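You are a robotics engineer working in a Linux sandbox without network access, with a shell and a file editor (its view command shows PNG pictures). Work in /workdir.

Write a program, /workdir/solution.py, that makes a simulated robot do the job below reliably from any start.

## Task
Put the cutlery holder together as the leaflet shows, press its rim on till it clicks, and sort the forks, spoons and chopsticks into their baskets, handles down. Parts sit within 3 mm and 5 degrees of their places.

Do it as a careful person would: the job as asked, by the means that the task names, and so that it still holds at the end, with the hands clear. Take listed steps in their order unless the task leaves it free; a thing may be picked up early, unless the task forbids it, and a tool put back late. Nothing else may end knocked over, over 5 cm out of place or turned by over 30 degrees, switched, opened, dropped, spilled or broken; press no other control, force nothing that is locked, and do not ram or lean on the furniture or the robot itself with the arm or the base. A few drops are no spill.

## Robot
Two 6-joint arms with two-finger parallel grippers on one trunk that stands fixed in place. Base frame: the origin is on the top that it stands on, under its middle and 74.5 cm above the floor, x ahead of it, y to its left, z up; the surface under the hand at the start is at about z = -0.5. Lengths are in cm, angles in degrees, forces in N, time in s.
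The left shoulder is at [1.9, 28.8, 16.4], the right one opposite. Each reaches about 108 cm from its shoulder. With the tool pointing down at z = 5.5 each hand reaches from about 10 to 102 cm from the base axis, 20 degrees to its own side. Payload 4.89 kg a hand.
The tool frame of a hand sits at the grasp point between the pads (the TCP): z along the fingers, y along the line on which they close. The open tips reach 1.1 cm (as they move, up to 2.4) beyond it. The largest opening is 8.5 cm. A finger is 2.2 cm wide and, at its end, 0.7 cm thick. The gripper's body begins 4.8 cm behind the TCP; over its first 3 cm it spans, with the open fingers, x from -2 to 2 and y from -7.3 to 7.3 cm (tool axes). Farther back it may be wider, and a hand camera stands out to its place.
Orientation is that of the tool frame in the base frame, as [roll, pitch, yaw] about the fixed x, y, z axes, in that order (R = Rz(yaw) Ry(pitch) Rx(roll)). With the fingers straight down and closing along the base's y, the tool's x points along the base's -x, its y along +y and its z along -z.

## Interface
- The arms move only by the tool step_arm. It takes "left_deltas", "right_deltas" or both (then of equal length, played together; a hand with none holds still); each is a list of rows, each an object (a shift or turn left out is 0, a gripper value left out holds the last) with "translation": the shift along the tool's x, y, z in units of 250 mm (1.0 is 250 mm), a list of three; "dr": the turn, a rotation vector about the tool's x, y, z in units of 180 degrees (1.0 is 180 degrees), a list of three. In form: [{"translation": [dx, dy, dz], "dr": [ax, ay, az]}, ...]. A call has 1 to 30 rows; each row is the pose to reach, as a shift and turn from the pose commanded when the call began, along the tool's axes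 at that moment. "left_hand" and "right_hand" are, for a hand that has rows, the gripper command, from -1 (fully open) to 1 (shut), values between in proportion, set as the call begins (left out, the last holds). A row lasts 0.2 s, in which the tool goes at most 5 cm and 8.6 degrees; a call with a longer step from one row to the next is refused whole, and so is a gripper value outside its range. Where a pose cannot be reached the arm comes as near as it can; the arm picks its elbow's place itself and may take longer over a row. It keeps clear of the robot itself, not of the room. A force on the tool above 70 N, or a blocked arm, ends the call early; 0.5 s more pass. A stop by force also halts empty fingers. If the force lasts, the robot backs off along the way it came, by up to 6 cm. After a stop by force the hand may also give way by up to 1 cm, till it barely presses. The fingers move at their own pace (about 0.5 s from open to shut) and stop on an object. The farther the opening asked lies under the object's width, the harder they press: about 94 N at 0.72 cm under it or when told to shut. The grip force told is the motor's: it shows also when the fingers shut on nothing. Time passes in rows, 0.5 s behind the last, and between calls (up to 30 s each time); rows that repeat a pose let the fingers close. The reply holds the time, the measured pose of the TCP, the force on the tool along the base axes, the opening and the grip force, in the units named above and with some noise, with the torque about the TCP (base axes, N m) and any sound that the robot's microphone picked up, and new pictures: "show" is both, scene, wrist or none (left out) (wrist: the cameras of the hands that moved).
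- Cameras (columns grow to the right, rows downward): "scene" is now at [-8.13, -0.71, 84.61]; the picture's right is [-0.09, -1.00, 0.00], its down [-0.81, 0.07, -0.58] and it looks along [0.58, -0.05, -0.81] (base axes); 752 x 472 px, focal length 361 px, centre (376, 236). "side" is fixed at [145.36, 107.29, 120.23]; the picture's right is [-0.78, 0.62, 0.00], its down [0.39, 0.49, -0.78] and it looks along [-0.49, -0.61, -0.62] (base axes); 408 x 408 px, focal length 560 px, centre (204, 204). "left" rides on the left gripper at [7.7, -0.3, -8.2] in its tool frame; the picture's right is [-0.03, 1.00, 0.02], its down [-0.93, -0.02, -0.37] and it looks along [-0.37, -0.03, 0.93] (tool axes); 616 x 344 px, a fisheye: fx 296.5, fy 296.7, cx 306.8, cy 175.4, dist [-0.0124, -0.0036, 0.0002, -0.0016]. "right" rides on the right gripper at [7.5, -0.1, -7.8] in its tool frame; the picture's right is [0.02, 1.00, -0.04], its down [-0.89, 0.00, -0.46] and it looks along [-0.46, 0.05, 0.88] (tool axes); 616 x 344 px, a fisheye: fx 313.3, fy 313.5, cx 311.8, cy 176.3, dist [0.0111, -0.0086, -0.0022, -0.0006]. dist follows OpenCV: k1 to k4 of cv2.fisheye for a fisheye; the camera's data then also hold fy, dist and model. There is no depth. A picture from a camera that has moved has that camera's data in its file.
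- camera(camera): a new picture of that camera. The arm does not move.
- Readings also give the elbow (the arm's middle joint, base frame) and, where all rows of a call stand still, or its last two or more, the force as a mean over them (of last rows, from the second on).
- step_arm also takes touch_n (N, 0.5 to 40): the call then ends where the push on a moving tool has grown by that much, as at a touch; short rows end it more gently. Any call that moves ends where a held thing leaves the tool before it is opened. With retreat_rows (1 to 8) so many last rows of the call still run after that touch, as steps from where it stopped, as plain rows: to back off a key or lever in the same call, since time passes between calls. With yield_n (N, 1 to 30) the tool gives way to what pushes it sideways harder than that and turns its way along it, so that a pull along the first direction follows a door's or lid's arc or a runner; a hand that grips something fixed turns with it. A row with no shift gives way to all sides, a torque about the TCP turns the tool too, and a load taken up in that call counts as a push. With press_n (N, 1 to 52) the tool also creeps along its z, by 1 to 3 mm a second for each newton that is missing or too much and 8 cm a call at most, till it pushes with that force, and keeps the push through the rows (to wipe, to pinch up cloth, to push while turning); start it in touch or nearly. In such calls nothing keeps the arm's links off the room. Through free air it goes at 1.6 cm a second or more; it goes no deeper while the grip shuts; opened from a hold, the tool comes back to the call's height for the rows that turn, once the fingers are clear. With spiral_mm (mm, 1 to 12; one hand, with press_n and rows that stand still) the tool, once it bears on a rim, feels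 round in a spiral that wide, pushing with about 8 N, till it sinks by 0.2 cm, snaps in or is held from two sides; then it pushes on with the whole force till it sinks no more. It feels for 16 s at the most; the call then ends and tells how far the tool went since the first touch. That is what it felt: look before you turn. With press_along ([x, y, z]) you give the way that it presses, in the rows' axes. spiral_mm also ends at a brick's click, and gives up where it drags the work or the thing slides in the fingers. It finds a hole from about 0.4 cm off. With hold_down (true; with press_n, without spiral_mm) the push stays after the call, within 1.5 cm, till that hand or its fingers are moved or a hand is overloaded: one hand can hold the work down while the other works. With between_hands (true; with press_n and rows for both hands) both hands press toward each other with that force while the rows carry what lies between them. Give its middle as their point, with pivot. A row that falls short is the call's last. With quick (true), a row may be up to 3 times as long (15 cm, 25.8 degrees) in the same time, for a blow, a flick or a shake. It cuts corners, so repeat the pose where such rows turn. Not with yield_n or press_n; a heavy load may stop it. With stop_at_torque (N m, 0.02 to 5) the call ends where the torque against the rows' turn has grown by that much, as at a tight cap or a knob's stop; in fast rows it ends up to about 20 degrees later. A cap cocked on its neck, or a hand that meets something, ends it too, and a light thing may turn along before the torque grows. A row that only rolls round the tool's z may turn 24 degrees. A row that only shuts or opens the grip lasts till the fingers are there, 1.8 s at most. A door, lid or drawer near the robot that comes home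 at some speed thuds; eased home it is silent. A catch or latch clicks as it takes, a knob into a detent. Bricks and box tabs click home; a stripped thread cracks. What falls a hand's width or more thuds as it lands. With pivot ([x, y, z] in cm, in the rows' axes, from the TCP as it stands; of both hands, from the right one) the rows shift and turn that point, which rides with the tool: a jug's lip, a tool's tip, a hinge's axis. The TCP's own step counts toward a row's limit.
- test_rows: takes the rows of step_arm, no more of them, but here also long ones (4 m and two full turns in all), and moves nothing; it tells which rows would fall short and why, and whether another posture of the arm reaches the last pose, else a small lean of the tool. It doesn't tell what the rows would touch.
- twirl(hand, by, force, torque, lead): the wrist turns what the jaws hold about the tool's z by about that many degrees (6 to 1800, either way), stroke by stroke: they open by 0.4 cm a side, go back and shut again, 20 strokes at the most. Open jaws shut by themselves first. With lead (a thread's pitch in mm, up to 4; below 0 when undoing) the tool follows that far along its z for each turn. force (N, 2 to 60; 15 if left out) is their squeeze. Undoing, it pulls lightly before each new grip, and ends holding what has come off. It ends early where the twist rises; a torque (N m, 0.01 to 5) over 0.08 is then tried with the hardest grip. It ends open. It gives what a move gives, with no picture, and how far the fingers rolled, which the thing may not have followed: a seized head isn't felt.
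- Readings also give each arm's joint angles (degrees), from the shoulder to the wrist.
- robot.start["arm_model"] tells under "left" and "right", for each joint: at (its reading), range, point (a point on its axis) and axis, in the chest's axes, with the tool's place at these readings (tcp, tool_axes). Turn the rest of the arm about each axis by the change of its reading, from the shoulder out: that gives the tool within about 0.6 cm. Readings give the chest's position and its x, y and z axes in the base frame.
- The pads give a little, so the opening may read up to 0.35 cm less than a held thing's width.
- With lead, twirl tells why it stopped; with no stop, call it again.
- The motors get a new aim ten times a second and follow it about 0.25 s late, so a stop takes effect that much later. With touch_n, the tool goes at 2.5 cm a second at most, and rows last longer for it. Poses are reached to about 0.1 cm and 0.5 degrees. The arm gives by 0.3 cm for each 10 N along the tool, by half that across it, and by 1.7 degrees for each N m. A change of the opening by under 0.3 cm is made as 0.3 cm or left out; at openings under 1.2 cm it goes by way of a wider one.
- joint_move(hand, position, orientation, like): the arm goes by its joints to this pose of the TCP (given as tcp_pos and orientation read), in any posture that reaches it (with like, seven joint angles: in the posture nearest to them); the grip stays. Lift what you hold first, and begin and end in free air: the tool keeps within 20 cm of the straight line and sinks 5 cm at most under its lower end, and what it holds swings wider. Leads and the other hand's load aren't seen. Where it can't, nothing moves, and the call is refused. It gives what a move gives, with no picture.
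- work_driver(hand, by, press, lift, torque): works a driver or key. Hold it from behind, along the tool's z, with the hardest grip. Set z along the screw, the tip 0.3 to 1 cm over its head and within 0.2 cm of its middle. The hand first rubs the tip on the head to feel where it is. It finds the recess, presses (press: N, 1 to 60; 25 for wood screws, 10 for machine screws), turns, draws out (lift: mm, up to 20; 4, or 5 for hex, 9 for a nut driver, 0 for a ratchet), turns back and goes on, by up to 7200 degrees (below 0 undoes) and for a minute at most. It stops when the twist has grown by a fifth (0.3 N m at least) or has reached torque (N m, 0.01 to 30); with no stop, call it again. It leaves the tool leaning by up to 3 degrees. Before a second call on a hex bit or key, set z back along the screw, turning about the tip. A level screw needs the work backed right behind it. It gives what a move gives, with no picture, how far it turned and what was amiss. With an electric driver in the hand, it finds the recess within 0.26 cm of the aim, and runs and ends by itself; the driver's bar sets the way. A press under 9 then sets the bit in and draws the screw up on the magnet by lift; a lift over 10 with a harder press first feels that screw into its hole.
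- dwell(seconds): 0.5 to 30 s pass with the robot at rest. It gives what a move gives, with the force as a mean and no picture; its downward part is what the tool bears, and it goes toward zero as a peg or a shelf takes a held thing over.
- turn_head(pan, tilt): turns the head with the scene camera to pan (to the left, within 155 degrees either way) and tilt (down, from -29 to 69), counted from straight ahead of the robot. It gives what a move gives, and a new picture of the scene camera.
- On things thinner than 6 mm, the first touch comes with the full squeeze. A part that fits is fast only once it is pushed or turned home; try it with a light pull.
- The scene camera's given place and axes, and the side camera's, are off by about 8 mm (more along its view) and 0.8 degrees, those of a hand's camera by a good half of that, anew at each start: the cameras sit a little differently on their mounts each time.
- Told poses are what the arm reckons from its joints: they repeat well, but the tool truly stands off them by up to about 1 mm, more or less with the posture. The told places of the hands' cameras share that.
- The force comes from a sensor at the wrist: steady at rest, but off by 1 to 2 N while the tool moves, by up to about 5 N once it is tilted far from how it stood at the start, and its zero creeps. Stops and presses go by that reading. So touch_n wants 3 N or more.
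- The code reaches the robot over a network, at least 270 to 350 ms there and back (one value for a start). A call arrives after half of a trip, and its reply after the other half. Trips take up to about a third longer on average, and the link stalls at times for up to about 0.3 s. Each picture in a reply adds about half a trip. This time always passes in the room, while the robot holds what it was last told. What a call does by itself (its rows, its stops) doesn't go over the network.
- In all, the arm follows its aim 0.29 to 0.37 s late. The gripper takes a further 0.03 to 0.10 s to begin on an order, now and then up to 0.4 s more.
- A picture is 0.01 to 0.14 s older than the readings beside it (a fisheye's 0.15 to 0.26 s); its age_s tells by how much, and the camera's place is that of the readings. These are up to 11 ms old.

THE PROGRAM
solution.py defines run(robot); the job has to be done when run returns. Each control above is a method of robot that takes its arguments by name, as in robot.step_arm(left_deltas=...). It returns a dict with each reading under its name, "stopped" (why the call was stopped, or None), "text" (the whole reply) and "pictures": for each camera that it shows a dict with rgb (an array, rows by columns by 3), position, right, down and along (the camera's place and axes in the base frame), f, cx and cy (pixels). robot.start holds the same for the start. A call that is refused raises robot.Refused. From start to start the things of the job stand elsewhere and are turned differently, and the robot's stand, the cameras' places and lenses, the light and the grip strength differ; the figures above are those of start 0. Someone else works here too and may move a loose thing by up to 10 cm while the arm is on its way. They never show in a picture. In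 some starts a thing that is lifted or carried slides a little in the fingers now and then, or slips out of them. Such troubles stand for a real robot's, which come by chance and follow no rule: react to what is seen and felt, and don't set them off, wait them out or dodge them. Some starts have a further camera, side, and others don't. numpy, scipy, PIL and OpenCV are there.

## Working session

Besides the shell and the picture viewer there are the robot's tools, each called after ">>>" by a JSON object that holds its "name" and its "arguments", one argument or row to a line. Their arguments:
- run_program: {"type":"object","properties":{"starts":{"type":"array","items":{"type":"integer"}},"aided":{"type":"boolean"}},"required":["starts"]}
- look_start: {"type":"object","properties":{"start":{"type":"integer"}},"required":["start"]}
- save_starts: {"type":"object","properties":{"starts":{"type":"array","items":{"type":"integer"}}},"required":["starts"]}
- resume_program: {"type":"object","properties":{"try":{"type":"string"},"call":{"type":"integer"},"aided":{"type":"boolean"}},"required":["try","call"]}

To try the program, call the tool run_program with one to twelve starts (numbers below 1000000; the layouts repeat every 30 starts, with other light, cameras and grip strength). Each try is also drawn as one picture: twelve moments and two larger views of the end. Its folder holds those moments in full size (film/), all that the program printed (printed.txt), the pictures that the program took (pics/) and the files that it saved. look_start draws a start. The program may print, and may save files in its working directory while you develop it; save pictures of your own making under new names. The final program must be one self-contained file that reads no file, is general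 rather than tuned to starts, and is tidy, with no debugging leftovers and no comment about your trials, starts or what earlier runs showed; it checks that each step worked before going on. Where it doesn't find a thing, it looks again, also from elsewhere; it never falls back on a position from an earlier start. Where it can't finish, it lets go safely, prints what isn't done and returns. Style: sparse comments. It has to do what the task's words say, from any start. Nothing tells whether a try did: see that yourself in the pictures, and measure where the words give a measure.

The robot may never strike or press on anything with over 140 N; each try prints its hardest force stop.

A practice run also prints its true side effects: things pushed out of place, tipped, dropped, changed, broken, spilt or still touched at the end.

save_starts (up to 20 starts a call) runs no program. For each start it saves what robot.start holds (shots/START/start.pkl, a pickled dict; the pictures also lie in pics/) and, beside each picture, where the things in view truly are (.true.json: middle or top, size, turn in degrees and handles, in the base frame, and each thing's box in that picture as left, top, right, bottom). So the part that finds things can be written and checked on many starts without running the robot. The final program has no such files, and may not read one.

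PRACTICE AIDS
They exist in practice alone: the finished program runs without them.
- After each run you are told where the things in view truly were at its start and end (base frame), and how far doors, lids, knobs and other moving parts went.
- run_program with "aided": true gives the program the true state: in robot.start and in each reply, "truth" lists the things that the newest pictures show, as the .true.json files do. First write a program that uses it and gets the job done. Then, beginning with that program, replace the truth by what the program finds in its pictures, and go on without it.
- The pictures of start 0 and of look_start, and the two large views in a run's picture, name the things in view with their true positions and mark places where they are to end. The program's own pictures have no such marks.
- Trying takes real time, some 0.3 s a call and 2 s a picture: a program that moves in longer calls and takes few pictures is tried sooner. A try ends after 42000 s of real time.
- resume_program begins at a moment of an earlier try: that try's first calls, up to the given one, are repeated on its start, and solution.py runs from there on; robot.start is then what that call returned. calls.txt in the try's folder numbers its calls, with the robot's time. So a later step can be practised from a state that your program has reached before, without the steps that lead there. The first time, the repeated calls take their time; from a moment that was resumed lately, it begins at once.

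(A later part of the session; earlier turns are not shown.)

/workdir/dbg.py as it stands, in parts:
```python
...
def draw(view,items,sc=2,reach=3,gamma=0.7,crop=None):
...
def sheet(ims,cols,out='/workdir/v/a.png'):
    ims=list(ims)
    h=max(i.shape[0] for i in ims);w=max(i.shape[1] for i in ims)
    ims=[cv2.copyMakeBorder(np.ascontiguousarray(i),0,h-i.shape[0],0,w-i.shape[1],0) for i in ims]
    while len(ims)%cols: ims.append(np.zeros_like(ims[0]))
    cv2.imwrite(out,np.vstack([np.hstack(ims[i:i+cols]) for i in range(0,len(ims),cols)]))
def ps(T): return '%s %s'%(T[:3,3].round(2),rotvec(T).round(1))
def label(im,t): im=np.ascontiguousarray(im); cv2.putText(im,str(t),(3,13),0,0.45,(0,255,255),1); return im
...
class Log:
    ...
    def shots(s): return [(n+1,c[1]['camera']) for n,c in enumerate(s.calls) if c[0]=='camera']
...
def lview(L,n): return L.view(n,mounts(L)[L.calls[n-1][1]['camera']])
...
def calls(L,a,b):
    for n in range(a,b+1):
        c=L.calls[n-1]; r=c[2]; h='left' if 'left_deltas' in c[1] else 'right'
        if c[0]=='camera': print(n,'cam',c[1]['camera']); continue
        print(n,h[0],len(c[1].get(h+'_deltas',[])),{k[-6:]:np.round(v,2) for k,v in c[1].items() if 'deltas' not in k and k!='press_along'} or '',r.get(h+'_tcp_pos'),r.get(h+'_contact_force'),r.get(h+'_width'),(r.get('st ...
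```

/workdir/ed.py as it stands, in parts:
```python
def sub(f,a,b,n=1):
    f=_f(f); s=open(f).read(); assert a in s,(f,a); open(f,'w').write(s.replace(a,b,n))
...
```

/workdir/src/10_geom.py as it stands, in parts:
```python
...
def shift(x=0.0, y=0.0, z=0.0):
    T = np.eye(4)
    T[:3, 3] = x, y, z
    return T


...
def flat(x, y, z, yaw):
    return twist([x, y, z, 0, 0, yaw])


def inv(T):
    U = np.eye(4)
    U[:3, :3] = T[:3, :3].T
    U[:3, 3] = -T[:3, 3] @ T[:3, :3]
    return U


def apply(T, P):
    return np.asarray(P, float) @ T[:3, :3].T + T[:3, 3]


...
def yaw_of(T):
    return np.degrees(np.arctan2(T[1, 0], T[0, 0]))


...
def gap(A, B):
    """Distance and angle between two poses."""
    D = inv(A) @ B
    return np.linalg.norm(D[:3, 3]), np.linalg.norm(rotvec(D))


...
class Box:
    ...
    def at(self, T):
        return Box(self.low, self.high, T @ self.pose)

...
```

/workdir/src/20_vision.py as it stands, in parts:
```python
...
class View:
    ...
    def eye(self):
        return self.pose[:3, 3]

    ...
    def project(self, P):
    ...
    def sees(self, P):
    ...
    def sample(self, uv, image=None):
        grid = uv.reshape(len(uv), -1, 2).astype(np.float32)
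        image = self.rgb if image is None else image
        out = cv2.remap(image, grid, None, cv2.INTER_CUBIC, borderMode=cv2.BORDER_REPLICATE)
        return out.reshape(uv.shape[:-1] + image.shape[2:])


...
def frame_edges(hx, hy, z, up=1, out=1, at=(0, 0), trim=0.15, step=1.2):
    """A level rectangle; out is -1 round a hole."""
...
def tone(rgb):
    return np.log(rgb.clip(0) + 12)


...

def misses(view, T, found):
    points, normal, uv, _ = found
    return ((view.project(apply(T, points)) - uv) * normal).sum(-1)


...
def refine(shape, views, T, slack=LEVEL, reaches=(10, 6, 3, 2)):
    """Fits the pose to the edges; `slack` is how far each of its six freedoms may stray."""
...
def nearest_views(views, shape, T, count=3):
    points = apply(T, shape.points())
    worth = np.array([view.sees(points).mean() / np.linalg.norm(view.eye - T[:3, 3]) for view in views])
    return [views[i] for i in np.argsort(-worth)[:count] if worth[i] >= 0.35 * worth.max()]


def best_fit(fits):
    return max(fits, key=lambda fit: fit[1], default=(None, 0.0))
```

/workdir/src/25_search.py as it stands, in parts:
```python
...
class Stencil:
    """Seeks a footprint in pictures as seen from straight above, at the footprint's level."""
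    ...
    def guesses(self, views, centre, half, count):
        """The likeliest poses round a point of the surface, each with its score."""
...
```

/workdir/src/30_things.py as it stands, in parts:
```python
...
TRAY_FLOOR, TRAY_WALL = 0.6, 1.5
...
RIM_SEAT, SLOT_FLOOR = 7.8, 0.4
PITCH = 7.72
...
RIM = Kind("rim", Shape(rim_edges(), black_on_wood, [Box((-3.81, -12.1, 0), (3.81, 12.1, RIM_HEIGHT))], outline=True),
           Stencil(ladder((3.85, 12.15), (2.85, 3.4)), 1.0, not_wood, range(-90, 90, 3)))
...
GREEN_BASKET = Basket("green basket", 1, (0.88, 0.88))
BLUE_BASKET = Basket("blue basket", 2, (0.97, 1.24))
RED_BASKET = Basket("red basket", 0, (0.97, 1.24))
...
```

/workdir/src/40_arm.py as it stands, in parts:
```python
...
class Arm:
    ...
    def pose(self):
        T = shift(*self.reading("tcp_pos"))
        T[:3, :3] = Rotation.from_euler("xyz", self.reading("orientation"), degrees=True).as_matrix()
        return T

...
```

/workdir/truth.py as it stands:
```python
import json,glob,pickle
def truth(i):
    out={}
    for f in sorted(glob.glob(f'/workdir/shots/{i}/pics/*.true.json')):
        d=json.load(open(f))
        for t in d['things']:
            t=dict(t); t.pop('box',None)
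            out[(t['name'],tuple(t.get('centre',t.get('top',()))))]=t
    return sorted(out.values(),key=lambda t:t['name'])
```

```bash
cd /workdir && cat dbg.py dev/rec.py dev/trace.py nt.sh ev.sh ed.py build.sh dry.sh; ls runs
```

```text
import glob,pickle,json,time,os,sys
for f in sorted(glob.glob('/workdir/src/*.py')): exec(compile(open(f).read(),f,'exec'))
np.set_printoptions(suppress=True,precision=2,linewidth=170)
def loadpic(f):
    d=json.load(open(f[:-4]+'.json')); d['rgb']=cv2.imread(f)[:,:,::-1].copy(); return d
def draw(view,items,sc=2,reach=3,gamma=0.7,crop=None):
    im=cv2.resize((255*(view.rgb.clip(0,255)/255)**gamma).astype(np.uint8)[:,:,::-1],None,fx=sc,fy=sc,interpolation=cv2.INTER_CUBIC)
    P=lambda uv:tuple(np.round(((uv+.5)*sc-.5)*16).astype(int)); al=[]
    for shape,T in items:
        f=shape.match(view,T,reach)
        for p,uv,s in zip(view.project(apply(T,f[0])),f[2],f[3]):
            cv2.circle(im,P(p),20,(0,255,255),-1,cv2.LINE_AA,4); al.append(p)
            if s>0: cv2.line(im,P(p),P(uv),(255,0,255),1,cv2.LINE_AA,4)
    if crop:
        c=(np.min(al,0)+np.max(al,0))/2*sc if al else np.array(im.shape[1::-1])/2
        im=cv2.getRectSubPix(im,crop,tuple(map(float,np.round(c)-.5)))
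    return im
def sheet(ims,cols,out='/workdir/v/a.png'):
    ims=list(ims)
    h=max(i.shape[0] for i in ims);w=max(i.shape[1] for i in ims)
    ims=[cv2.copyMakeBorder(np.ascontiguousarray(i),0,h-i.shape[0],0,w-i.shape[1],0) for i in ims]
    while len(ims)%cols: ims.append(np.zeros_like(ims[0]))
    cv2.imwrite(out,np.vstack([np.hstack(ims[i:i+cols]) for i in range(0,len(ims),cols)]))
def ps(T): return '%s %s'%(T[:3,3].round(2),rotvec(T).round(1))
def label(im,t): im=np.ascontiguousarray(im); cv2.putText(im,str(t),(3,13),0,0.45,(0,255,255),1); return im
def loadsurvey(d):
    tray,leaf,out=pickle.load(open(d+'/survey.pkl','rb')); V=[]
    for o in out:
        v=View.__new__(View); v.__dict__=o; v.rgb=v.rgb.astype(np.float32); v.blinds=Boxes([Box(*b) for b in o['blinds']]+[b.at(leaf) for b in LEAFLET.boxes]); V.append(v)
    return tray,leaf,V
SURV=sorted(os.path.dirname(f) for f in glob.glob('/workdir/runs/*/survey.pkl'))
def startof(d): return int(d.rstrip('/').split('start')[-1])
from truth import truth
class Log:
    def __init__(s,d):
        s.d=d=glob.glob('/workdir/runs/'+d)[-1] if not os.path.isdir(d) else d; s.start,s.calls=pickle.load(open(d+'/log.pkl','rb'))
    def readings(s,n):
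        r=dict(s.start)
        for c in s.calls[:n]:
            if isinstance(c[2],dict): r.update(c[2])
        return r
    def tool(s,n,h):
        r=s.readings(n); T=shift(*r[h+'_tcp_pos']); T[:3,:3]=Rotation.from_euler('xyz',r[h+'_orientation'],degrees=True).as_matrix(); return T
    def pic(s,n):
        h,p=next(iter(s.calls[n-1][2]['pictures'].items())); f=sorted(glob.glob('%s/pics/*_%s.png'%(s.d,h)),key=lambda f:int(os.path.basename(f).split('_')[0]))[sum(1 for c in s.calls[:n] if isinstance(c[2],dict) and h in c[2]['pictures'])]; return h,dict(p,rgb=cv2.imread(f)[:,:,::-1].copy())
    def shots(s): return [(n+1,c[1]['camera']) for n,c in enumerate(s.calls) if c[0]=='camera']
    def view(s,n,mount=np.eye(4)):
        r=s.readings(n); return View(s.pic(n)[1],mount,[b.at(s.tool(n,h)) for h in ('left','right') for b in finger_boxes(r[h+'_width'])])
import re
def mounts(L):
    txt=open(L.d+'/notes.txt').read(); return {m[0]:twist(np.array(eval(m[1]))) for m in re.findall(r'MOUNT (\w+) (\[.*?\])',txt)}
def P(s):
    v=np.array(re.findall(r'-?\d+\.?\d*',s),float); return twist(v)
def lview(L,n): return L.view(n,mounts(L)[L.calls[n-1][1]['camera']])
def takes(L):
    txt=open(L.d+'/notes.txt').read(); out=[]
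    for n,h,name,p in re.findall(r'#(\d+) +take \((\w+),([a-z ]+)(\[.*?\]\[.*?\]),Grasp\) ->',txt):
        n=int(n); k=max(j for j in range(n) if L.calls[j][1].get(h+'_hand')==1.0); out.append((n,h,name,P(p),inv(L.tool(k,h))@P(p)))
    return out
def calls(L,a,b):
    for n in range(a,b+1):
        c=L.calls[n-1]; r=c[2]; h='left' if 'left_deltas' in c[1] else 'right'
        if c[0]=='camera': print(n,'cam',c[1]['camera']); continue
        print(n,h[0],len(c[1].get(h+'_deltas',[])),{k[-6:]:np.round(v,2) for k,v in c[1].items() if 'deltas' not in k and k!='press_along'} or '',r.get(h+'_tcp_pos'),r.get(h+'_contact_force'),r.get(h+'_width'),(r.get('stopped') or '')[11:17],r.get('heard',''))


# ---- development only
import pickle as _pk, traceback as _tb, time as _tm
np.set_printoptions(suppress=True, precision=2, linewidth=170)
_LOG = []
def ps(T): return 'None' if T is None else '%s%s' % (T[:3, 3].round(2), rotvec(T).round(1))
_NOTES = []
def note(*a): _NOTES.append('#%d ' % len(_LOG) + ' '.join(map(str, a)))
class _Rec:
    def __init__(s, robot): s._r = robot; s.start = robot.start; s.Refused = robot.Refused
    def __getattr__(s, n):
        def f(**k):
            try: r = getattr(s._r, n)(**k)
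            except s.Refused as e:
                _LOG.append((n, k, str(e))); note('REFUSED', e); raise
            c = dict(r); c['pictures'] = {a: {x: y for x, y in p.items() if x != 'rgb'} for a, p in (r.get('pictures') or {}).items()}
            _LOG.append((n, k, c))
            extra = [l for l in r['text'].split('\n') if l and not l.startswith(('left', 'right', 'clock', 'chest', 'head', 'taken', 'truth'))]
            if extra: note('TEXT', ' / '.join(extra).replace("the force on the tool changed by as much as was asked; the commanded pose now lies on the row's line, as far along as the tool got", 'touch')[:300])
            return r
        return f
def _fmt(x):
    if isinstance(x, np.ndarray) and x.shape == (4, 4): return ps(x)
    if isinstance(x, (list, tuple)): return '(' + ','.join(map(_fmt, x[:6])) + ')'
    if isinstance(x, (float, np.floating)): return '%.2f' % x
    if hasattr(x, 'name'): return x.name + (ps(x.pose) if isinstance(x, Thing) else '')
    return str(x)[:80] if isinstance(x, (str, int, np.ndarray, np.bool_, type(None))) else type(x).__name__
def _trace(cls, names):
    for n in names.split():
        if not hasattr(cls, n): continue
        def mk(n, f):
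            def g(s, *a, **k):
                try: r = f(s, *a, **k)
                except Trouble as e: note(n, _fmt(a), 'TROUBLE', e); raise
                note(getattr(s, 'name', ''), n, _fmt(a), '->', _fmt(r)); return r
            return g
        setattr(cls, n, mk(n, getattr(cls, n)))
TRACE
_run = run
def run(robot):
    t = _tm.time(); c = _tm.process_time()
    try: _run(_Rec(robot))
    except Exception: print(_tb.format_exc().splitlines()[-1]); note(_tb.format_exc())
    finally:
        _pk.dump((robot.start, _LOG), open('log.pkl', 'wb')); open('notes.txt', 'w').write('\n'.join(_NOTES) + '\n')
        print('real %.0f s, cpu %.0f s' % (_tm.time() - t, _tm.process_time() - c))
_trace(Cell,'touch_tray')
_trace(Handling,'confirm set_down slide_leaflet')
_g = Arm.grip
def _grip(s, w):
    r = _g(s, w)
    if w == 0: note('shut', s.name, r)
    return r
Arm.grip = _grip
_fm = Cell.fit_mount
def _fit_mount(s, arm, *a):
    r = _fm(s, arm, *a); note('MOUNT', arm.name, np.r_[arm.mount[:3, 3], rotvec(arm.mount)].round(4).tolist(), '%.2f' % r, ps(s.tray.pose)); return r
Cell.fit_mount = _fit_mount
_tk = Handling.take
def _take(s, p):
    note('PLAN', p.thing.name, p.arm.name, 'tilt %.0f' % -np.degrees(np.arcsin(p.grasp.pose[2, 0])), 'open', p.grasp.opening, 'cost %.1f' % p.cost)
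    r = _tk(s, p); note('take (%s,%s,Grasp) ->' % (p.arm.name, _fmt(p.thing)) if r else 'REPLAN'); return r
Handling.take = _take
_ts = Cell.take_stock
def _stock(s, *a, **k):
    _ts(s, *a, **k); note('STOCK', ' '.join('%s(%.0f,%.0f,%.1f)' % (t.name[:2], *t.place[:2], t.place[2] - s.level) for t in s.loose(*KINDS)))
Cell.take_stock = _stock
#!/bin/bash
# nt.sh run [from-pattern]
sed -n "/${2:-STOCK}/,\$p" /workdir/runs/$1/notes.txt | grep -v '^    ' | sed -e 's/  */ /g' -e 's/\[ /[/g' -e 's/stopped in row [0-9]* //' -e 's/ -> None//' -e 's/; the commanded pose is now the measured one//' | cut -c1-200
#!/bin/bash
# ev.sh run [before]: what led to each retry
./nt.sh $1 | grep -v "touch$\|STOCK\|File\|Traceback\|left the tool$" | grep -B${2:-3} "RETRY" | sed -e 's/(View\(,View\)*)//' -e 's/TROUBLE.*/T/' -e 's/,Grasp) ->//' -e 's/chopstick/ch/' | cut -c1-${3:-100}
def sub(f,a,b,n=1):
    f=_f(f); s=open(f).read(); assert a in s,(f,a); open(f,'w').write(s.replace(a,b,n))
def between(f,a,b,new):
    f=_f(f); s=open(f).read(); i=s.index(a); j=s.index(b,i) if b else len(s); open(f,'w').write(s[:i]+new+s[j:])
def _f(f):
    import glob
    return glob.glob('/workdir/src/%d_*.py'%f)[0] if isinstance(f,int) else f
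#!/bin/bash
# build.sh final | dev [extra.py]
cd /workdir
cat src/*.py > solution.py
if [ "$1" != final ]; then
  [ -n "$2" ] && cat "$2" >> solution.py
  sed -e '/^TRACE$/{r dev/trace.py' -e 'd}' dev/rec.py >> solution.py
fi
python -c "import ast;ast.parse(open('/workdir/solution.py').read())" && wc -l solution.py
#!/bin/bash
export OMP_NUM_THREADS=1 OPENBLAS_NUM_THREADS=1; cd /workdir
echo ${@:-$(seq 0 29)} | xargs -n 1 -P 2 timeout 250 python dry.py | sort -n > v/dry.txt
grep -c . v/dry.txt; grep -E 'TROUBLE|HIT|LIMIT' v/dry.txt | sed -E 's/^([0-9]+) .*( [^ ]+ [^ ]+ \[from)/\1 ..\2/' | cut -c1-400
grep -oE '^[0-9]+|SLIDE[^ ]*|cpu.*' v/dry.txt | tr '\n' ' '
003_start1
004_start0
005_start0
007_start19
008_start19
009_start19
010_start0
011_start0
011_start19
012_start32
012_start33
012_start37
012_start39
012_start43
012_start49
012_start56
012_start59
013_start0
013_start32
014_start0
014_start32
015_start0
016_start0
017_start31
017_start63
017_start66
017_start79
018_start31
018_start34
018_start35
018_start36
019_start31
019_start35
019_start36
```

```bash
cd /workdir && ls runs/019_start36 runs/019_start36/film && ./nt.sh 019_start36 | grep -n "stands\|holder\|^#[0-9]* in" | cut -c1-120 | tail -60
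```

```text
runs/019_start36:
calls.txt
film
film.png
log.pkl
notes.txt
pics
printed.txt
solution.py

runs/019_start36/film:
00_0s.png
01_59s.png
02_103s.png
03_189s.png
04_281s.png
05_442s.png
06_631s.png
07_923s.png
08_1079s.png
09_1330s.png
10_1556s.png
11_1831s.png
6:#67 holder [0.44 -0.91 0. ][0. 0. -0.] 0.14
8:#81 holder [-0.04 0.01 0. ][0. 0. -0.1] 0.93
23:#104 holder [-0.19 -0.06 0. ][0. 0. 0.] 0.87
33:#127 holder [0.09 0. 0. ][0. 0. -0.] 0.77
43:#151 holder [-0.11 0.01 0. ][0. 0. -0.] 0.79
53:#174 holder [0.04 0. 0. ][0. 0. 0.1] 0.82
71:#214 holder [0.11 -0.05 0. ][0. 0. 0.] 0.72
80:#241 holder [-0.04 0.05 0. ][0. 0. 0.] 0.70
91:#267 holder [-0. -0.01 0. ][0. 0. 0.1] 0.81
102:#284 holder [-0.05 0.01 0. ][0. 0. -0.1] 0.84
103:#287 in [-0.06 0.03 -0. ] [0. 0.6 -4.3] 0.53
104:#292 holder [-0.02 0.04 0. ][0. 0. -0.2] 0.78
105:#292 stands chopstick [43.25 1.56 0.17][0. 0. -5.5] [-1.45 -9.52] 0.20
112:#310 holder [-0.04 0.06 0. ][0. 0. -0.2] 0.83
113:#313 in [-0.02 -0.01 -0.08] [0.2 1.1 -4.8] 0.56
114:#318 holder [-0.03 0.01 0. ][0. 0. -0.2] 0.74
115:#318 stands chopstick [43.25 1.56 0.17][0. 0. -5.5] [-1.45 -5.92] 0.19
119:#334 holder [-0.07 0.06 0. ][0. 0. -0.] 0.77
128:#352 holder [-0.02 0.03 0. ][0. 0. 0.1] 0.82
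129:#355 in [-0.02 0. 0.03] [0. 1.5 -5. ] 0.53
130:#360 holder [-0.05 0.04 0. ][0. 0. -0.2] 0.86
131:#360 stands chopstick [43.25 1.56 0.17][0. 0. -5.5] [1.45 -9.52] 0.19
146:#396 holder [-0.08 0.01 0. ][0. 0. -0.] 0.79
147:#399 in [-0.01 0.02 -0.01] [0.9 1.1 -3.9] 0.53
148:#404 holder [-0.03 0.02 0. ][0. 0. -0.2] 0.84
149:#404 stands chopstick [43.25 1.56 0.17][0. 0. -5.5] [1.45 -5.92] 0.24
157:#430 holder [0.25 0.08 0. ][0. 0. -0.] 0.70
165:#448 holder [-0.04 0. 0. ][0. 0. -0.3] 0.87
166:#451 in [-0.02 -0. 0.01] [1.7 2. -4.7] 0.95
167:#456 holder [-0.35 0.02 0. ][0. 0. -0.2] 0.70
168:#456 stands spoon [42.9 1.61 0.17][0. 0. -5.6] [-1.45 -1.8 ] 0.49
175:#474 holder [0.21 0.03 0. ][0. 0. 0.] 0.75
176:#477 in [0.04 0.01 0.02] [1.8 0.1 -4.6] 0.88
177:#482 holder [1.14 -0. 0. ][0. 0. 0.] 0.71
178:#482 stands spoon [44.03 1.5 0.17][0. 0. -5.6] [-1.45 1.8 ] 0.08
185:#500 holder [-0.9 0.04 0. ][0. 0. -0.1] 0.80
186:#503 in [-0.01 0.01 -0.02] [1.3 0.6 -5.1] 0.95
187:#508 holder [0.05 -0.03 0. ][0. 0. 0.] 0.79
188:#508 stands spoon [43.14 1.62 0.17][0. 0. -5.7] [1.45 -1.8 ] 0.51
202:#540 holder [0.09 -0.03 0. ][0. 0. -0.] 0.83
203:#543 in [0.03 -0.04 0.01] [0. 0.6 -3.8] 0.95
204:#548 holder [0.06 -0.02 0. ][0. 0. 0.1] 0.72
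205:#548 stands spoon [43.14 1.62 0.17][0. 0. -5.7] [1.45 1.8 ] 0.51
219:#579 holder [0.08 -0.03 0. ][0. 0. 0.2] 0.62
220:#582 in [-0.01 0. 0.02] [1.4 0.8 -1.4] 0.83
221:#587 holder [-0.26 -0.06 0. ][0. 0. 0.1] 0.65
222:#587 stands fork [43.14 1.62 0.17][0. 0. -5.7] [-1.45 5.92] 0.00
229:#605 holder [-0.05 -0.02 0. ][0. 0. 0.2] 0.87
230:#608 in [0.01 0.04 0.05] [0.6 -0.2 -3.1] 0.83
231:#613 holder [-0.27 -0.05 0. ][0. 0. 0.1] 0.73
232:#613 stands fork [43.14 1.62 0.17][0. 0. -5.7] [-1.45 9.52] 0.00
246:#644 holder [-0.03 0. 0. ][0. 0. 0.4] 0.76
247:#647 in [-0.04 0.03 -0.04] [0.5 1.2 -4.5] 0.88
248:#652 holder [-0.02 -0.02 0. ][0. 0. 0.3] 0.70
249:#652 stands fork [43.14 1.62 0.17][0. 0. -5.7] [1.45 5.92] 0.01
261:#691 holder [-0.09 -0.01 0. ][0. 0. 0.3] 0.73
262:#694 in [0.03 0.01 -0.01] [-0.1 0.4 0.5] 0.88
263:#699 holder [-0.02 0.05 0. ][0. 0. 0.4] 0.70
264:#699 stands fork [43.14 1.62 0.17][0. 0. -5.7] [1.45 9.52] 0.00
```

```bash
cd /workdir && cat > t.py <<'E'
from dbg import *
L=Log('019_start36'); H=flat(43.2,1.6,.17,-5.5)
ims=[]
for n in (404,482,548,699):
    v=lview(L,n); ims.append(label(draw(v,[(RIM.seated_shape,H@shift(z=TRAY_FLOOR+RIM_SEAT))],sc=2,crop=(760,480)),n))
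sheet(ims,2)
E
timeout 100 python t.py
```

```text
(no output)
```

View /workdir/v/a.png

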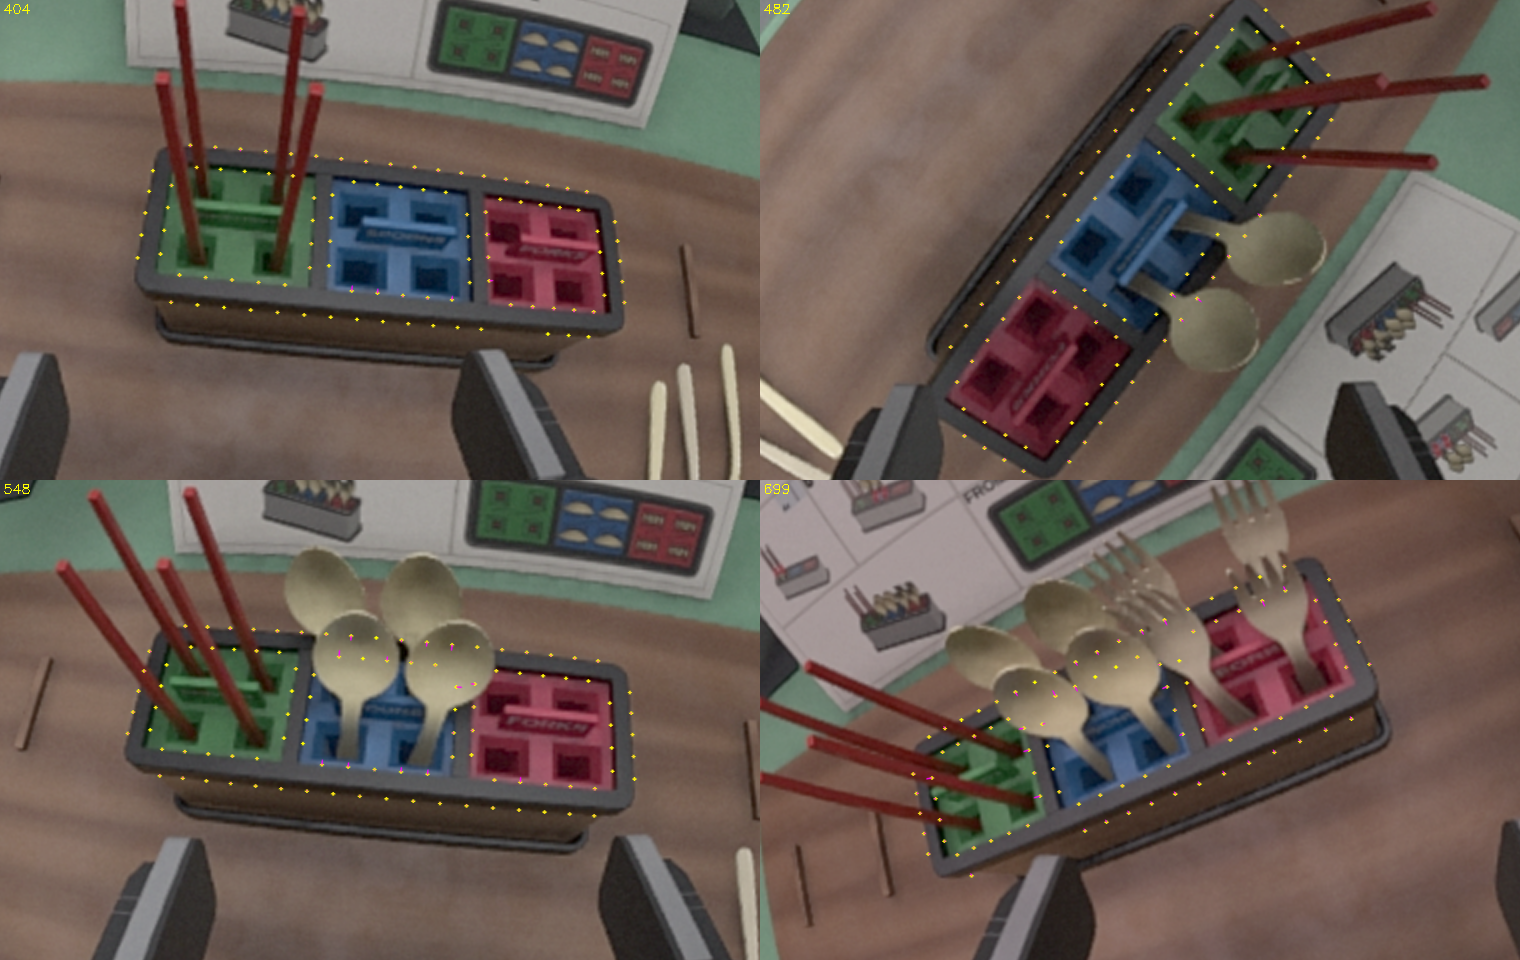

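```bash
cd /workdir && cat > t.py <<'E'
from dbg import *
L=Log('019_start36'); H=flat(43.25,1.56,.17,-5.5)
R=H@shift(z=TRAY_FLOOR+RIM_SEAT)
v=lview(L,404)
T,s=refine(RIM.seated_shape,[v],R,reaches=(3,2)); print(ps(inv(R)@T),s)
items=[(RIM.seated_shape,T)]
for k,y in zip((GREEN_BASKET,BLUE_BASKET,RED_BASKET),(-PITCH,0,PITCH)):
    B=H@shift(0,y,TRAY_FLOOR); T,s=refine(k.seated_shape,[v],B,reaches=(3,2)); print(ps(inv(B)@T),s); items.append((k.seated_shape,T))
sheet([draw(v,items,sc=4,crop=(1100,560))],1)
E
timeout 100 python t.py
```

```text
[-0.02  0.01  0.  ] [ 0.   0.  -0.1] 0.8385891102761462
[-0.13 -0.01  0.  ] [ 0.   0.  -0.2] 0.7899281533700508
[-0.05  0.02  0.  ] [ 0.   0.  -0.3] 0.8231881156683205
[-0.08  0.09  0.  ] [ 0.   0.  -0.2] 0.7333081752333381
```

View /workdir/v/a.png

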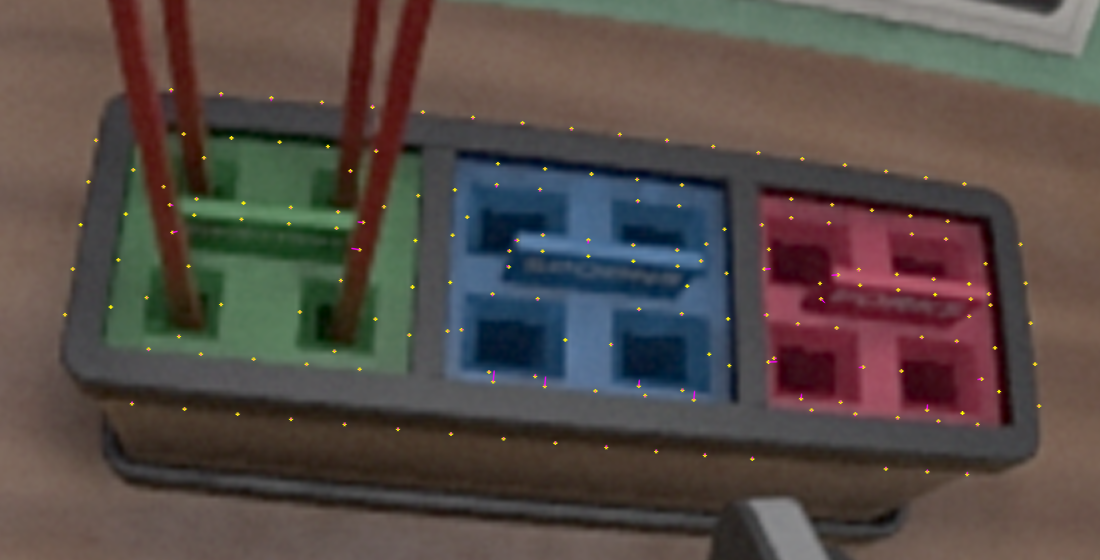

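```bash
cd /workdir && python - <<'E'
from ed import *
sub(20,'''def misses(view, T, found):''','''class Assembly(Shape):
    """Shapes at fixed poses, fitted as one."""

    def __init__(self, members):
        self.members = members
        super().__init__(members[0][0].edges, any_step, [box.at(pose) for shape, pose in members for box in shape.boxes])

    def visible(self, view, T):
        parts = [(shape.visible(view, T @ pose), pose) for shape, pose in self.members]
        return np.concatenate([[apply(pose, a), apply(pose, b), away @ pose[:3, :3].T] for (a, b, away), pose in parts], 1)


def misses(view, T, found):''')
E
cat > t.py <<'E'
from dbg import *
A=Assembly([(RIM.shape,shift(z=8.4))]+[(k.seated_shape,shift(0,y,.6)) for k,y in zip((GREEN_BASKET,BLUE_BASKET,RED_BASKET),(-PITCH,0,PITCH))])
for run,H in (('019_start36',flat(43.2,1.6,.17,-5.5)),('019_start31',flat(44.9,-3.2,.37,2.7)),('019_start35',flat(47.55,3.6,.02,3.2))):
    L=Log(run); txt=open(L.d+'/notes.txt').read()
    n0=int(re.search(r'#(\d+) rim ',txt)[1])
    ns=[int(n) for n in re.findall(r'#(\d+) holder',txt) if int(n)>n0]
    out=[]
    for n in ns:
        if L.calls[n-1][0]!='camera': continue
        v=lview(L,n)
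        T,s=best_fit(refine(A,[v],H,reaches=r) for r in ((3,2),(8,5,3,2)))
        F=[refine(A,[v],H@shift(x,y)) for x,y in ((.9,0),(-.9,0),(0,.9),(0,-.9))]
        f=max([q for U,q in F if gap(U,T)[0]>.3],default=0)
        out.append('%d:%+.2f,%+.2f %.2f/%.2f d%.0f'%(n,*(inv(H)@T)[:2,3],s,f,np.linalg.norm(v.eye-apply(H,(0,0,9)))))
    print(run,' | '.join(out))
E
timeout 400 python t.py
```

```text
019_start36 214:+0.03,-0.05 0.74/0.56 d22 | 241:-0.07,+0.29 0.73/0.73 d58 | 267:-0.04,+0.03 0.68/0.47 d39 | 284:-0.02,-0.03 0.76/0.61 d31 | 292:-0.00,-0.01 0.74/0.61 d29 | 310:-0.02,+0.02 0.76/0.55 d28 | 318:-0.01,-0.03 0.79/0.59 d28 | 334:+0.00,+0.00 0.00/0.00 d52 | 352:-0.00,-0.01 0.73/0.58 d33 | 360:-0.02,-0.00 0.82/0.67 d30 | 396:-0.06,-0.03 0.73/0.63 d31 | 404:-0.00,-0.02 0.81/0.59 d29 | 430:-0.00,+0.25 0.00/0.00 d55 | 448:-0.03,-0.04 0.57/0.44 d27 | 456:-0.02,-0.01 0.71/0.55 d28 | 474:-0.07,+0.02 0.61/0.49 d23 | 482:-0.03,-0.02 0.68/0.52 d27 | 500:-0.07,+0.00 0.40/0.32 d29 | 508:-0.03,-0.01 0.72/0.59 d28 | 540:-0.01,-0.01 0.61/0.49 d28 | 548:-0.03,-0.01 0.67/0.54 d28 | 579:-0.01,-0.02 0.66/0.51 d26 | 587:-0.03,-0.02 0.57/0.54 d28 | 605:-0.09,+0.01 0.59/0.42 d28 | 613:-0.05,-0.01 0.61/0.56 d29 | 644:-0.05,-0.01 0.61/0.48 d28 | 652:-0.08,-0.00 0.64/0.51 d29 | 691:-0.14,+0.03 0.43/0.37 d30 | 699:-0.10,+0.06 0.57/0.48 d29
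019_start31 205:+0.04,-0.05 0.77/0.65 d22 | 224:-0.08,+0.04 0.66/0.60 d28 | 232:-0.05,+0.06 0.72/0.59 d29 | 249:-0.02,+0.02 0.65/0.58 d29 | 257:-0.02,+0.02 0.69/0.55 d28 | 293:-0.19,+0.05 0.64/0.50 d30 | 301:-0.05,+0.07 0.73/0.61 d29 | 337:-0.18,+0.03 0.67/0.51 d30 | 345:-0.05,+0.04 0.74/0.59 d29 | 362:-0.03,+0.01 0.58/0.53 d27 | 370:-0.10,+0.02 0.67/0.52 d27 | 388:-0.02,+0.01 0.55/0.45 d27 | 399:-0.03,-0.00 0.49/0.47 d27 | 423:+0.00,+0.00 0.00/0.00 d49 | 442:-0.05,-0.01 0.53/0.45 d27 | 450:-0.05,-0.01 0.67/0.57 d27 | 483:-0.06,-0.00 0.73/0.53 d27 | 491:-0.01,-0.03 0.66/0.56 d28 | 525:-0.02,-0.05 0.64/0.51 d29 | 533:+0.04,-0.07 0.61/0.50 d28 | 551:+0.01,-0.03 0.47/0.42 d27 | 559:+0.07,-0.02 0.57/0.48 d28 | 577:-0.00,-0.05 0.60/0.53 d29 | 585:+0.03,+0.01 0.48/0.48 d29 | 605:-0.04,-0.04 0.61/0.49 d29 | 616:-0.06,-0.03 0.62/0.48 d29 | 642:+0.00,+0.00 0.00/0.44 d56 | 660:-0.02,+0.02 0.63/0.50 d28 | 668:+0.02,-0.03 0.60/0.51 d28 | 710:+0.01,+0.05 0.64/0.57 d37 | 737:+0.00,+0.00 0.00/0.00 d52 | 764:+0.00,+0.00 0.00/0.00 d53 | 778:+0.00,+0.00 0.00/0.00 d53
019_start35 208:+0.06,+0.00 0.70/0.57 d21 | 226:+0.03,-0.02 0.61/0.48 d29 | 234:+0.00,-0.00 0.69/0.56 d27 | 251:-0.02,+0.00 0.62/0.49 d28 | 259:+0.00,-0.02 0.70/0.54 d26 | 294:-0.11,-0.02 0.60/0.47 d30 | 302:+0.01,-0.02 0.74/0.58 d28 | 343:+0.65,-0.00 0.81/0.71 d56 | 363:-0.10,-0.01 0.61/0.49 d29 | 371:-0.01,-0.00 0.71/0.54 d27 | 389:-0.06,+0.02 0.52/0.48 d21 | 397:-0.05,-0.02 0.64/0.51 d26 | 415:-0.05,+0.02 0.65/0.51 d24 | 423:-0.03,+0.03 0.65/0.50 d26 | 456:-0.03,-0.00 0.61/0.51 d27 | 464:-0.01,+0.00 0.69/0.62 d27 | 497:-0.02,-0.02 0.55/0.47 d27 | 505:-0.02,-0.03 0.67/0.60 d27 | 523:-0.06,+0.01 0.50/0.43 d23 | 531:-0.08,+0.02 0.56/0.54 d26 | 549:-0.10,+0.00 0.62/0.47 d27 | 557:-0.06,+0.01 0.58/0.54 d27 | 589:-0.06,-0.06 0.62/0.55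 d37 | 607:-0.09,-0.02 0.49/0.39 d28 | 615:-0.07,-0.03 0.65/0.52 d27 | 647:+0.00,+0.00 0.00/0.00 d52 | 661:+0.00,+0.00 0.87/0.88 d53 | 679:-0.06,-0.05 0.41/0.37 d29 | 687:-0.10,-0.00 0.58/0.55 d28
```

```bash
cd /workdir && cat > t.py <<'E'
from dbg import *
A=Assembly([(RIM.shape,shift(z=8.4))]+[(k.seated_shape,shift(0,y,.6)) for k,y in zip((GREEN_BASKET,BLUE_BASKET,RED_BASKET),(-PITCH,0,PITCH))])
def sat(rgb): return (np.ptp(rgb,axis=-1)/(rgb.max(-1)+10)).clip(0,.35)/.35
S=Stencil(lambda x,y:(abs(x)<2.875)&(np.minimum(abs(y),abs(abs(y)-PITCH))<3.45),9.4,sat,range(-24,25,1))
for run,H in (('019_start36',flat(43.2,1.6,.17,-5.5)),('019_start31',flat(44.9,-3.2,.37,2.7)),('019_start35',flat(47.55,3.6,.02,3.2))):
    L=Log(run); txt=open(L.d+'/notes.txt').read()
    n0=int(re.search(r'#(\d+) rim ',txt)[1])
    ns=[int(n) for n in re.findall(r'#(\d+) holder',txt) if int(n)>n0]
    out=[]
    for n in ns:
        if L.calls[n-1][0]!='camera': continue
        V=[lview(L,n)]
        far=np.linalg.norm(V[0].eye-apply(H,(0,0,9)))>36
        if far: V=nearest_views([lview(L,k) for k,h in L.shots() if k<=n][-6:],A,H,2)
        t=time.time(); G=S.guesses(V,H[:3,3],(11,11),2); t=time.time()-t
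        T,s=refine(A,V,G[0][0],reaches=(4,3,2))
        D=inv(T)@G[0][0]
        out.append('%d%s:%+.1f,%+.1f,%+.0f %.2f/%.2f>%+.2f,%+.2f %.2f'%(n,'F'*int(far),*D[:2,3],yaw_of(D),G[0][1],G[1][1],*(inv(H)@T)[:2,3],s))
    print(run,t,'|'.join(out))
E
timeout 500 python t.py
```

```text
019_start36 0.13269829750061035 214:-0.0,+0.0,-0 0.65/0.43>+0.03,-0.05 0.74|241F:+0.0,-0.0,-0 0.65/0.30>-0.01,+0.02 0.74|267F:-0.0,+0.0,+1 0.62/0.42>+0.00,-0.04 0.74|284:+0.0,+0.0,-0 0.55/0.32>-0.02,-0.03 0.76|292:+0.0,+0.0,-0 0.60/0.37>-0.00,-0.01 0.74|310:-0.2,-0.0,-0 0.36/0.31>-0.02,+0.02 0.76|318:+0.0,+0.0,+1 0.61/0.35>-0.01,-0.03 0.79|334F:+0.0,-0.0,-0 0.60/0.32>-0.04,+0.02 0.71|352:+0.0,+0.0,-0 0.49/0.30>-0.00,-0.01 0.73|360:+0.0,-0.1,+2 0.28/0.28>-0.02,-7.72 0.36|396:+0.1,+0.0,+1 0.54/0.31>-0.06,-0.03 0.73|404:+0.0,+0.0,+1 0.63/0.33>-0.00,-0.02 0.80|430F:+0.0,-0.0,-0 0.58/0.32>-0.02,+0.03 0.68|448:-0.2,+0.0,+1 0.31/0.23>-0.03,-0.04 0.57|456:+0.0,+0.0,-0 0.55/0.28>-0.02,-0.01 0.70|474:-0.2,-0.0,-0 0.36/0.24>-0.07,+0.02 0.60|482:+0.0,+0.0,-0 0.54/0.37>-0.03,-0.02 0.68|500:+0.1,-0.0,+1 0.26/0.21>-0.07,+0.00 0.40|508:+0.0,+0.0,-0 0.48/0.30>-0.03,-0.01 0.72|540:+0.0,+0.0,+1 0.40/0.24>-0.01,-0.01 0.61|548:+0.0,+0.0,+1 0.38/0.27>-0.03,-0.01 0.67|579:+0.0,+0.0,+1 0.41/0.30>-0.01,-0.02 0.66|587:+0.0,+0.0,-0 0.37/0.27>-0.03,-0.02 0.57|605:-0.2,-0.0,+1 0.39/0.26>-0.09,+0.01 0.59|613:+0.0,+0.0,+1 0.38/0.27>-0.05,-0.01 0.61|644:+0.1,+0.0,+1 0.28/0.20>-0.06,-0.01 0.61|652:+0.1,+0.0,-0 0.32/0.25>-0.08,-0.00 0.64|691:+0.1,-0.0,-2 0.20/0.17>-0.14,+0.04 0.43|699:+0.1,-0.1,-1 0.25/0.18>-0.10,+0.06 0.57
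019_start31 0.13267183303833008 205:-0.1,+0.1,+1 0.22/0.16>+0.68,+7.89 0.36|224:-0.2,+0.2,-0 0.53/0.35>-0.08,+0.04 0.66|232:+0.0,-0.1,-0 0.62/0.32>-0.05,+0.06 0.72|249:-0.1,+0.2,-0 0.42/0.32>-0.14,+0.02 0.51|257:+0.0,-0.0,-0 0.57/0.33>-0.03,+0.02 0.69|293:-0.0,+0.2,+1 0.48/0.32>-0.19,+0.06 0.64|301:+0.1,+0.2,+0 0.59/0.35>-0.05,+0.07 0.73|337:-0.1,-0.0,+1 0.53/0.33>-0.19,+0.03 0.67|345:+0.1,-0.0,+0 0.61/0.50>-0.05,+0.04 0.74|362:-0.2,-0.0,+0 0.18/0.17>-0.03,+0.01 0.58|370:+0.1,-0.0,+0 0.56/0.32>-0.10,+0.02 0.67|388:+0.0,-0.0,+0 0.27/0.17>-0.02,+0.01 0.55|399:+0.0,+0.0,+0 0.27/0.18>-0.03,-0.00 0.49|423F:+0.0,+0.0,+1 0.34/0.21>-0.04,-0.02 0.70|442:+0.1,+0.0,+0 0.25/0.17>-0.05,-0.01 0.53|450:+0.1,+0.0,+0 0.55/0.30>-0.05,-0.01 0.67|483:+0.1,+0.0,+0 0.53/0.30>-0.06,-0.00 0.73|491:+0.0,+0.0,+0 0.46/0.30>-0.01,-0.03 0.66|525:-0.0,+0.0,+0 0.13/0.12>+7.79,+4.85 0.29|533:-0.1,+0.0,+0 0.15/0.14>+1.13,-0.06 0.46|551:-0.0,+0.0,+1 0.27/0.18>+0.01,-0.03 0.48|559:-0.1,+0.0,+0 0.39/0.32>+0.07,-0.02 0.57|577:-0.0,-0.2,+0 0.34/0.28>-0.00,-0.06 0.60|585:+0.2,-0.0,+0 0.40/0.29>+0.06,+0.00 0.50|605:+0.1,+0.0,-1 0.14/0.13>+0.76,+2.19 0.33|616:+0.1,+0.1,-2 0.13/0.13>+0.73,+2.33 0.33|642F:-0.0,+0.2,-1 0.21/0.13>+0.53,+0.04 0.46|660:+0.1,+0.1,+0 0.18/0.13>+0.70,+1.59 0.30|668:-0.1,-0.1,+0 0.21/0.18>+0.95,+2.03 0.32|710F:-0.0,+0.2,-1 0.23/0.21>+0.02,+0.06 0.58|737F:+0.3,-0.0,+1 0.18/0.17>-0.05,-0.01 0.57|764F:+0.1,-0.1,-1 0.25/0.17>+0.10,+0.05 0.47|778F:+0.2,-0.1,+0 0.26/0.18>+0.02,+0.06 0.54
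019_start35 0.13419795036315918 208:-0.1,-0.0,-0 0.67/0.45>+0.06,+0.00 0.70|226:+0.1,+0.0,-0 0.60/0.31>-0.06,-0.03 0.59|234:-0.0,-0.0,+0 0.63/0.31>+0.01,+0.00 0.69|251:+0.0,-0.0,+0 0.51/0.27>-0.02,+0.00 0.62|259:+0.0,+0.0,+0 0.64/0.31>-0.00,-0.01 0.70|294:-0.1,+0.0,-0 0.56/0.30>-0.12,-0.02 0.59|302:-0.0,+0.0,+0 0.64/0.30>+0.01,-0.02 0.74|343F:-0.0,+0.1,-0 0.60/0.30>+0.02,-0.06 0.61|363:-0.1,+0.0,-0 0.56/0.28>-0.12,-0.01 0.60|371:+0.0,+0.0,+0 0.61/0.40>-0.01,-0.00 0.71|389:-0.2,+0.2,-0 0.26/0.25>-0.06,+0.10 0.47|397:+0.1,+0.0,+1 0.52/0.45>-0.05,-0.02 0.63|415:-0.2,-0.0,+0 0.39/0.24>-0.05,+0.02 0.65|423:+0.0,-0.0,+0 0.54/0.30>-0.03,+0.03 0.65|456:-0.2,+0.0,+0 0.35/0.26>-0.03,-0.00 0.61|464:+0.0,-0.0,+0 0.47/0.30>-0.01,+0.00 0.69|497:-0.2,+0.0,+0 0.31/0.22>-0.03,-0.02 0.54|505:+0.0,+0.0,+0 0.45/0.28>-0.02,-0.03 0.67|523:+0.1,-0.1,+1 0.20/0.19>+6.33,-6.30 0.25|531:+0.1,-0.0,+1 0.33/0.30>-0.08,+0.02 0.57|549:-0.2,+0.0,-0 0.40/0.25>-0.10,+0.00 0.62|557:+0.1,-0.0,+1 0.40/0.27>-0.06,+0.01 0.58|589F:+0.0,+0.0,-0 0.44/0.35>-0.05,-0.02 0.61|607:+0.1,+0.0,-0 0.31/0.20>-0.09,-0.02 0.49|615:+0.1,+0.0,-0 0.30/0.27>-0.07,-0.03 0.65|647F:+0.0,+0.1,-0 0.40/0.25>-0.04,-0.11 0.52|661F:+0.0,+0.0,-1 0.51/0.26>-0.05,-0.05 0.52|679:+0.0,-0.2,-0 0.28/0.19>-0.06,-0.06 0.41|687:+0.1,+0.1,-1 0.23/0.20>-0.17,+7.71 0.29
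```

```bash
cd /workdir && cat > t.py <<'E'
from dbg import *
A=Assembly([(RIM.shape,shift(z=8.4))]+[(k.seated_shape,shift(0,y,.6)) for k,y in zip((GREEN_BASKET,BLUE_BASKET,RED_BASKET),(-PITCH,0,PITCH))])
E=np.array([frame_edges(2.875,3.45,9.7,1,-1,(0,y),0.4) for y in (-PITCH,0,PITCH)])
mid,inw=E[:,:,:2].mean(2),E[:,:,3]
PROBES=np.array([mid-0.35*inw,mid+0.35*inw,mid+0.35*inw-(0,0,.8)])
TINT=1.5*np.eye(3)[[1,2,0]]-.5
def windows(views,Ts):
    hits,seen=0,0
    P=np.einsum('nij,abcj->nabci',Ts[:,:3,:3],PROBES)+Ts[:,None,None,None,:3,3]
    for v in views:
        ok=v.sees(P[:,0])
        t=(tone(v.sample(v.project(P)))*TINT[:,None]).sum(-1)
        hits=hits+ok*((t[:,1:].max(1)-t[:,0]-.1)/.15).clip(0,1); seen=seen+ok
    gx=abs(inw[...,0])>.5
    return np.min([(hits*g).sum((1,2))/((seen*g).sum((1,2))+3) for g in (gx,~gx)],0)
for run,H in (('019_start36',flat(43.2,1.6,.17,-5.5)),('019_start31',flat(44.9,-3.2,.37,2.7)),('019_start35',flat(47.55,3.6,.02,3.2))):
    L=Log(run); txt=open(L.d+'/notes.txt').read()
    n0=int(re.search(r'#(\d+) rim ',txt)[1])
    ns=[int(n) for n in re.findall(r'#(\d+) holder',txt) if int(n)>n0]
    out=[]
    G=np.array([flat(x,y,0,a) for x in np.arange(-10,10.1,.4) for y in np.arange(-10,10.1,.4) for a in (0,)])
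    d=np.linalg.norm(G[:,:2,3],axis=1)
    for n in ns:
        if L.calls[n-1][0]!='camera': continue
        V=[lview(L,n)]
        far=np.linalg.norm(V[0].eye-apply(H,(0,0,9)))>36
        if far: V=nearest_views([lview(L,k) for k,h in L.shots() if k<=n][-6:],A,H,2)
        t=time.time(); s=windows(V,H@G); t=time.time()-t
        out.append('%d%s:%.2f/%.2f/%.2f'%(n,'F'*int(far),s[d<.1][0],s[(d>.7)&(d<2)].max(),s[d>2].max()))
    print(run,t,' '.join(out))
E
timeout 500 python t.py
```

```text
019_start36 0.1491868495941162 214:0.88/0.51/0.41 241F:0.90/0.54/0.30 267F:0.92/0.68/0.40 284:0.83/0.63/0.40 292:0.89/0.56/0.34 310:0.84/0.59/0.42 318:0.88/0.54/0.34 334F:0.94/0.57/0.36 352:0.83/0.51/0.45 360:0.81/0.56/0.39 396:0.74/0.56/0.40 404:0.85/0.52/0.49 430F:0.90/0.58/0.35 448:0.50/0.52/0.47 456:0.79/0.53/0.31 474:0.74/0.55/0.44 482:0.80/0.48/0.33 500:0.41/0.28/0.28 508:0.73/0.54/0.39 540:0.56/0.48/0.37 548:0.67/0.40/0.42 579:0.66/0.41/0.33 587:0.71/0.36/0.40 605:0.67/0.53/0.44 613:0.67/0.37/0.37 644:0.55/0.39/0.36 652:0.61/0.41/0.41 691:0.55/0.43/0.32 699:0.66/0.37/0.48
019_start31 0.22956514358520508 205:0.89/0.60/0.42 224:0.89/0.53/0.40 232:0.88/0.49/0.36 249:0.71/0.63/0.38 257:0.89/0.51/0.34 293:0.78/0.51/0.42 301:0.89/0.54/0.41 337:0.82/0.51/0.43 345:0.85/0.45/0.34 362:0.50/0.51/0.51 370:0.80/0.53/0.39 388:0.54/0.35/0.45 399:0.54/0.34/0.45 423F:0.88/0.47/0.37 442:0.44/0.40/0.45 450:0.82/0.52/0.36 483:0.84/0.44/0.40 491:0.76/0.50/0.44 525:0.73/0.50/0.45 533:0.70/0.45/0.40 551:0.38/0.37/0.32 559:0.68/0.34/0.38 577:0.72/0.46/0.43 585:0.67/0.36/0.37 605:0.65/0.52/0.43 616:0.60/0.54/0.43 642F:0.74/0.44/0.32 660:0.56/0.52/0.42 668:0.65/0.38/0.43 710F:0.79/0.36/0.32 737F:0.67/0.48/0.44 764F:0.68/0.52/0.42 778F:0.64/0.48/0.42
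019_start35 0.2594752311706543 208:0.87/0.50/0.39 226:0.76/0.49/0.31 234:0.89/0.50/0.32 251:0.63/0.48/0.29 259:0.89/0.54/0.33 294:0.88/0.49/0.53 302:0.88/0.55/0.33 343F:0.84/0.49/0.33 363:0.89/0.43/0.48 371:0.85/0.43/0.36 389:0.68/0.60/0.51 397:0.80/0.53/0.36 415:0.76/0.49/0.45 423:0.80/0.44/0.34 456:0.62/0.36/0.30 464:0.72/0.47/0.33 497:0.54/0.39/0.33 505:0.72/0.45/0.36 523:0.52/0.50/0.45 531:0.71/0.42/0.37 549:0.69/0.46/0.38 557:0.81/0.55/0.37 589F:0.73/0.38/0.30 607:0.46/0.36/0.30 615:0.61/0.40/0.35 647F:0.73/0.46/0.34 661F:0.68/0.44/0.33 679:0.55/0.39/0.31 687:0.61/0.50/0.47
```

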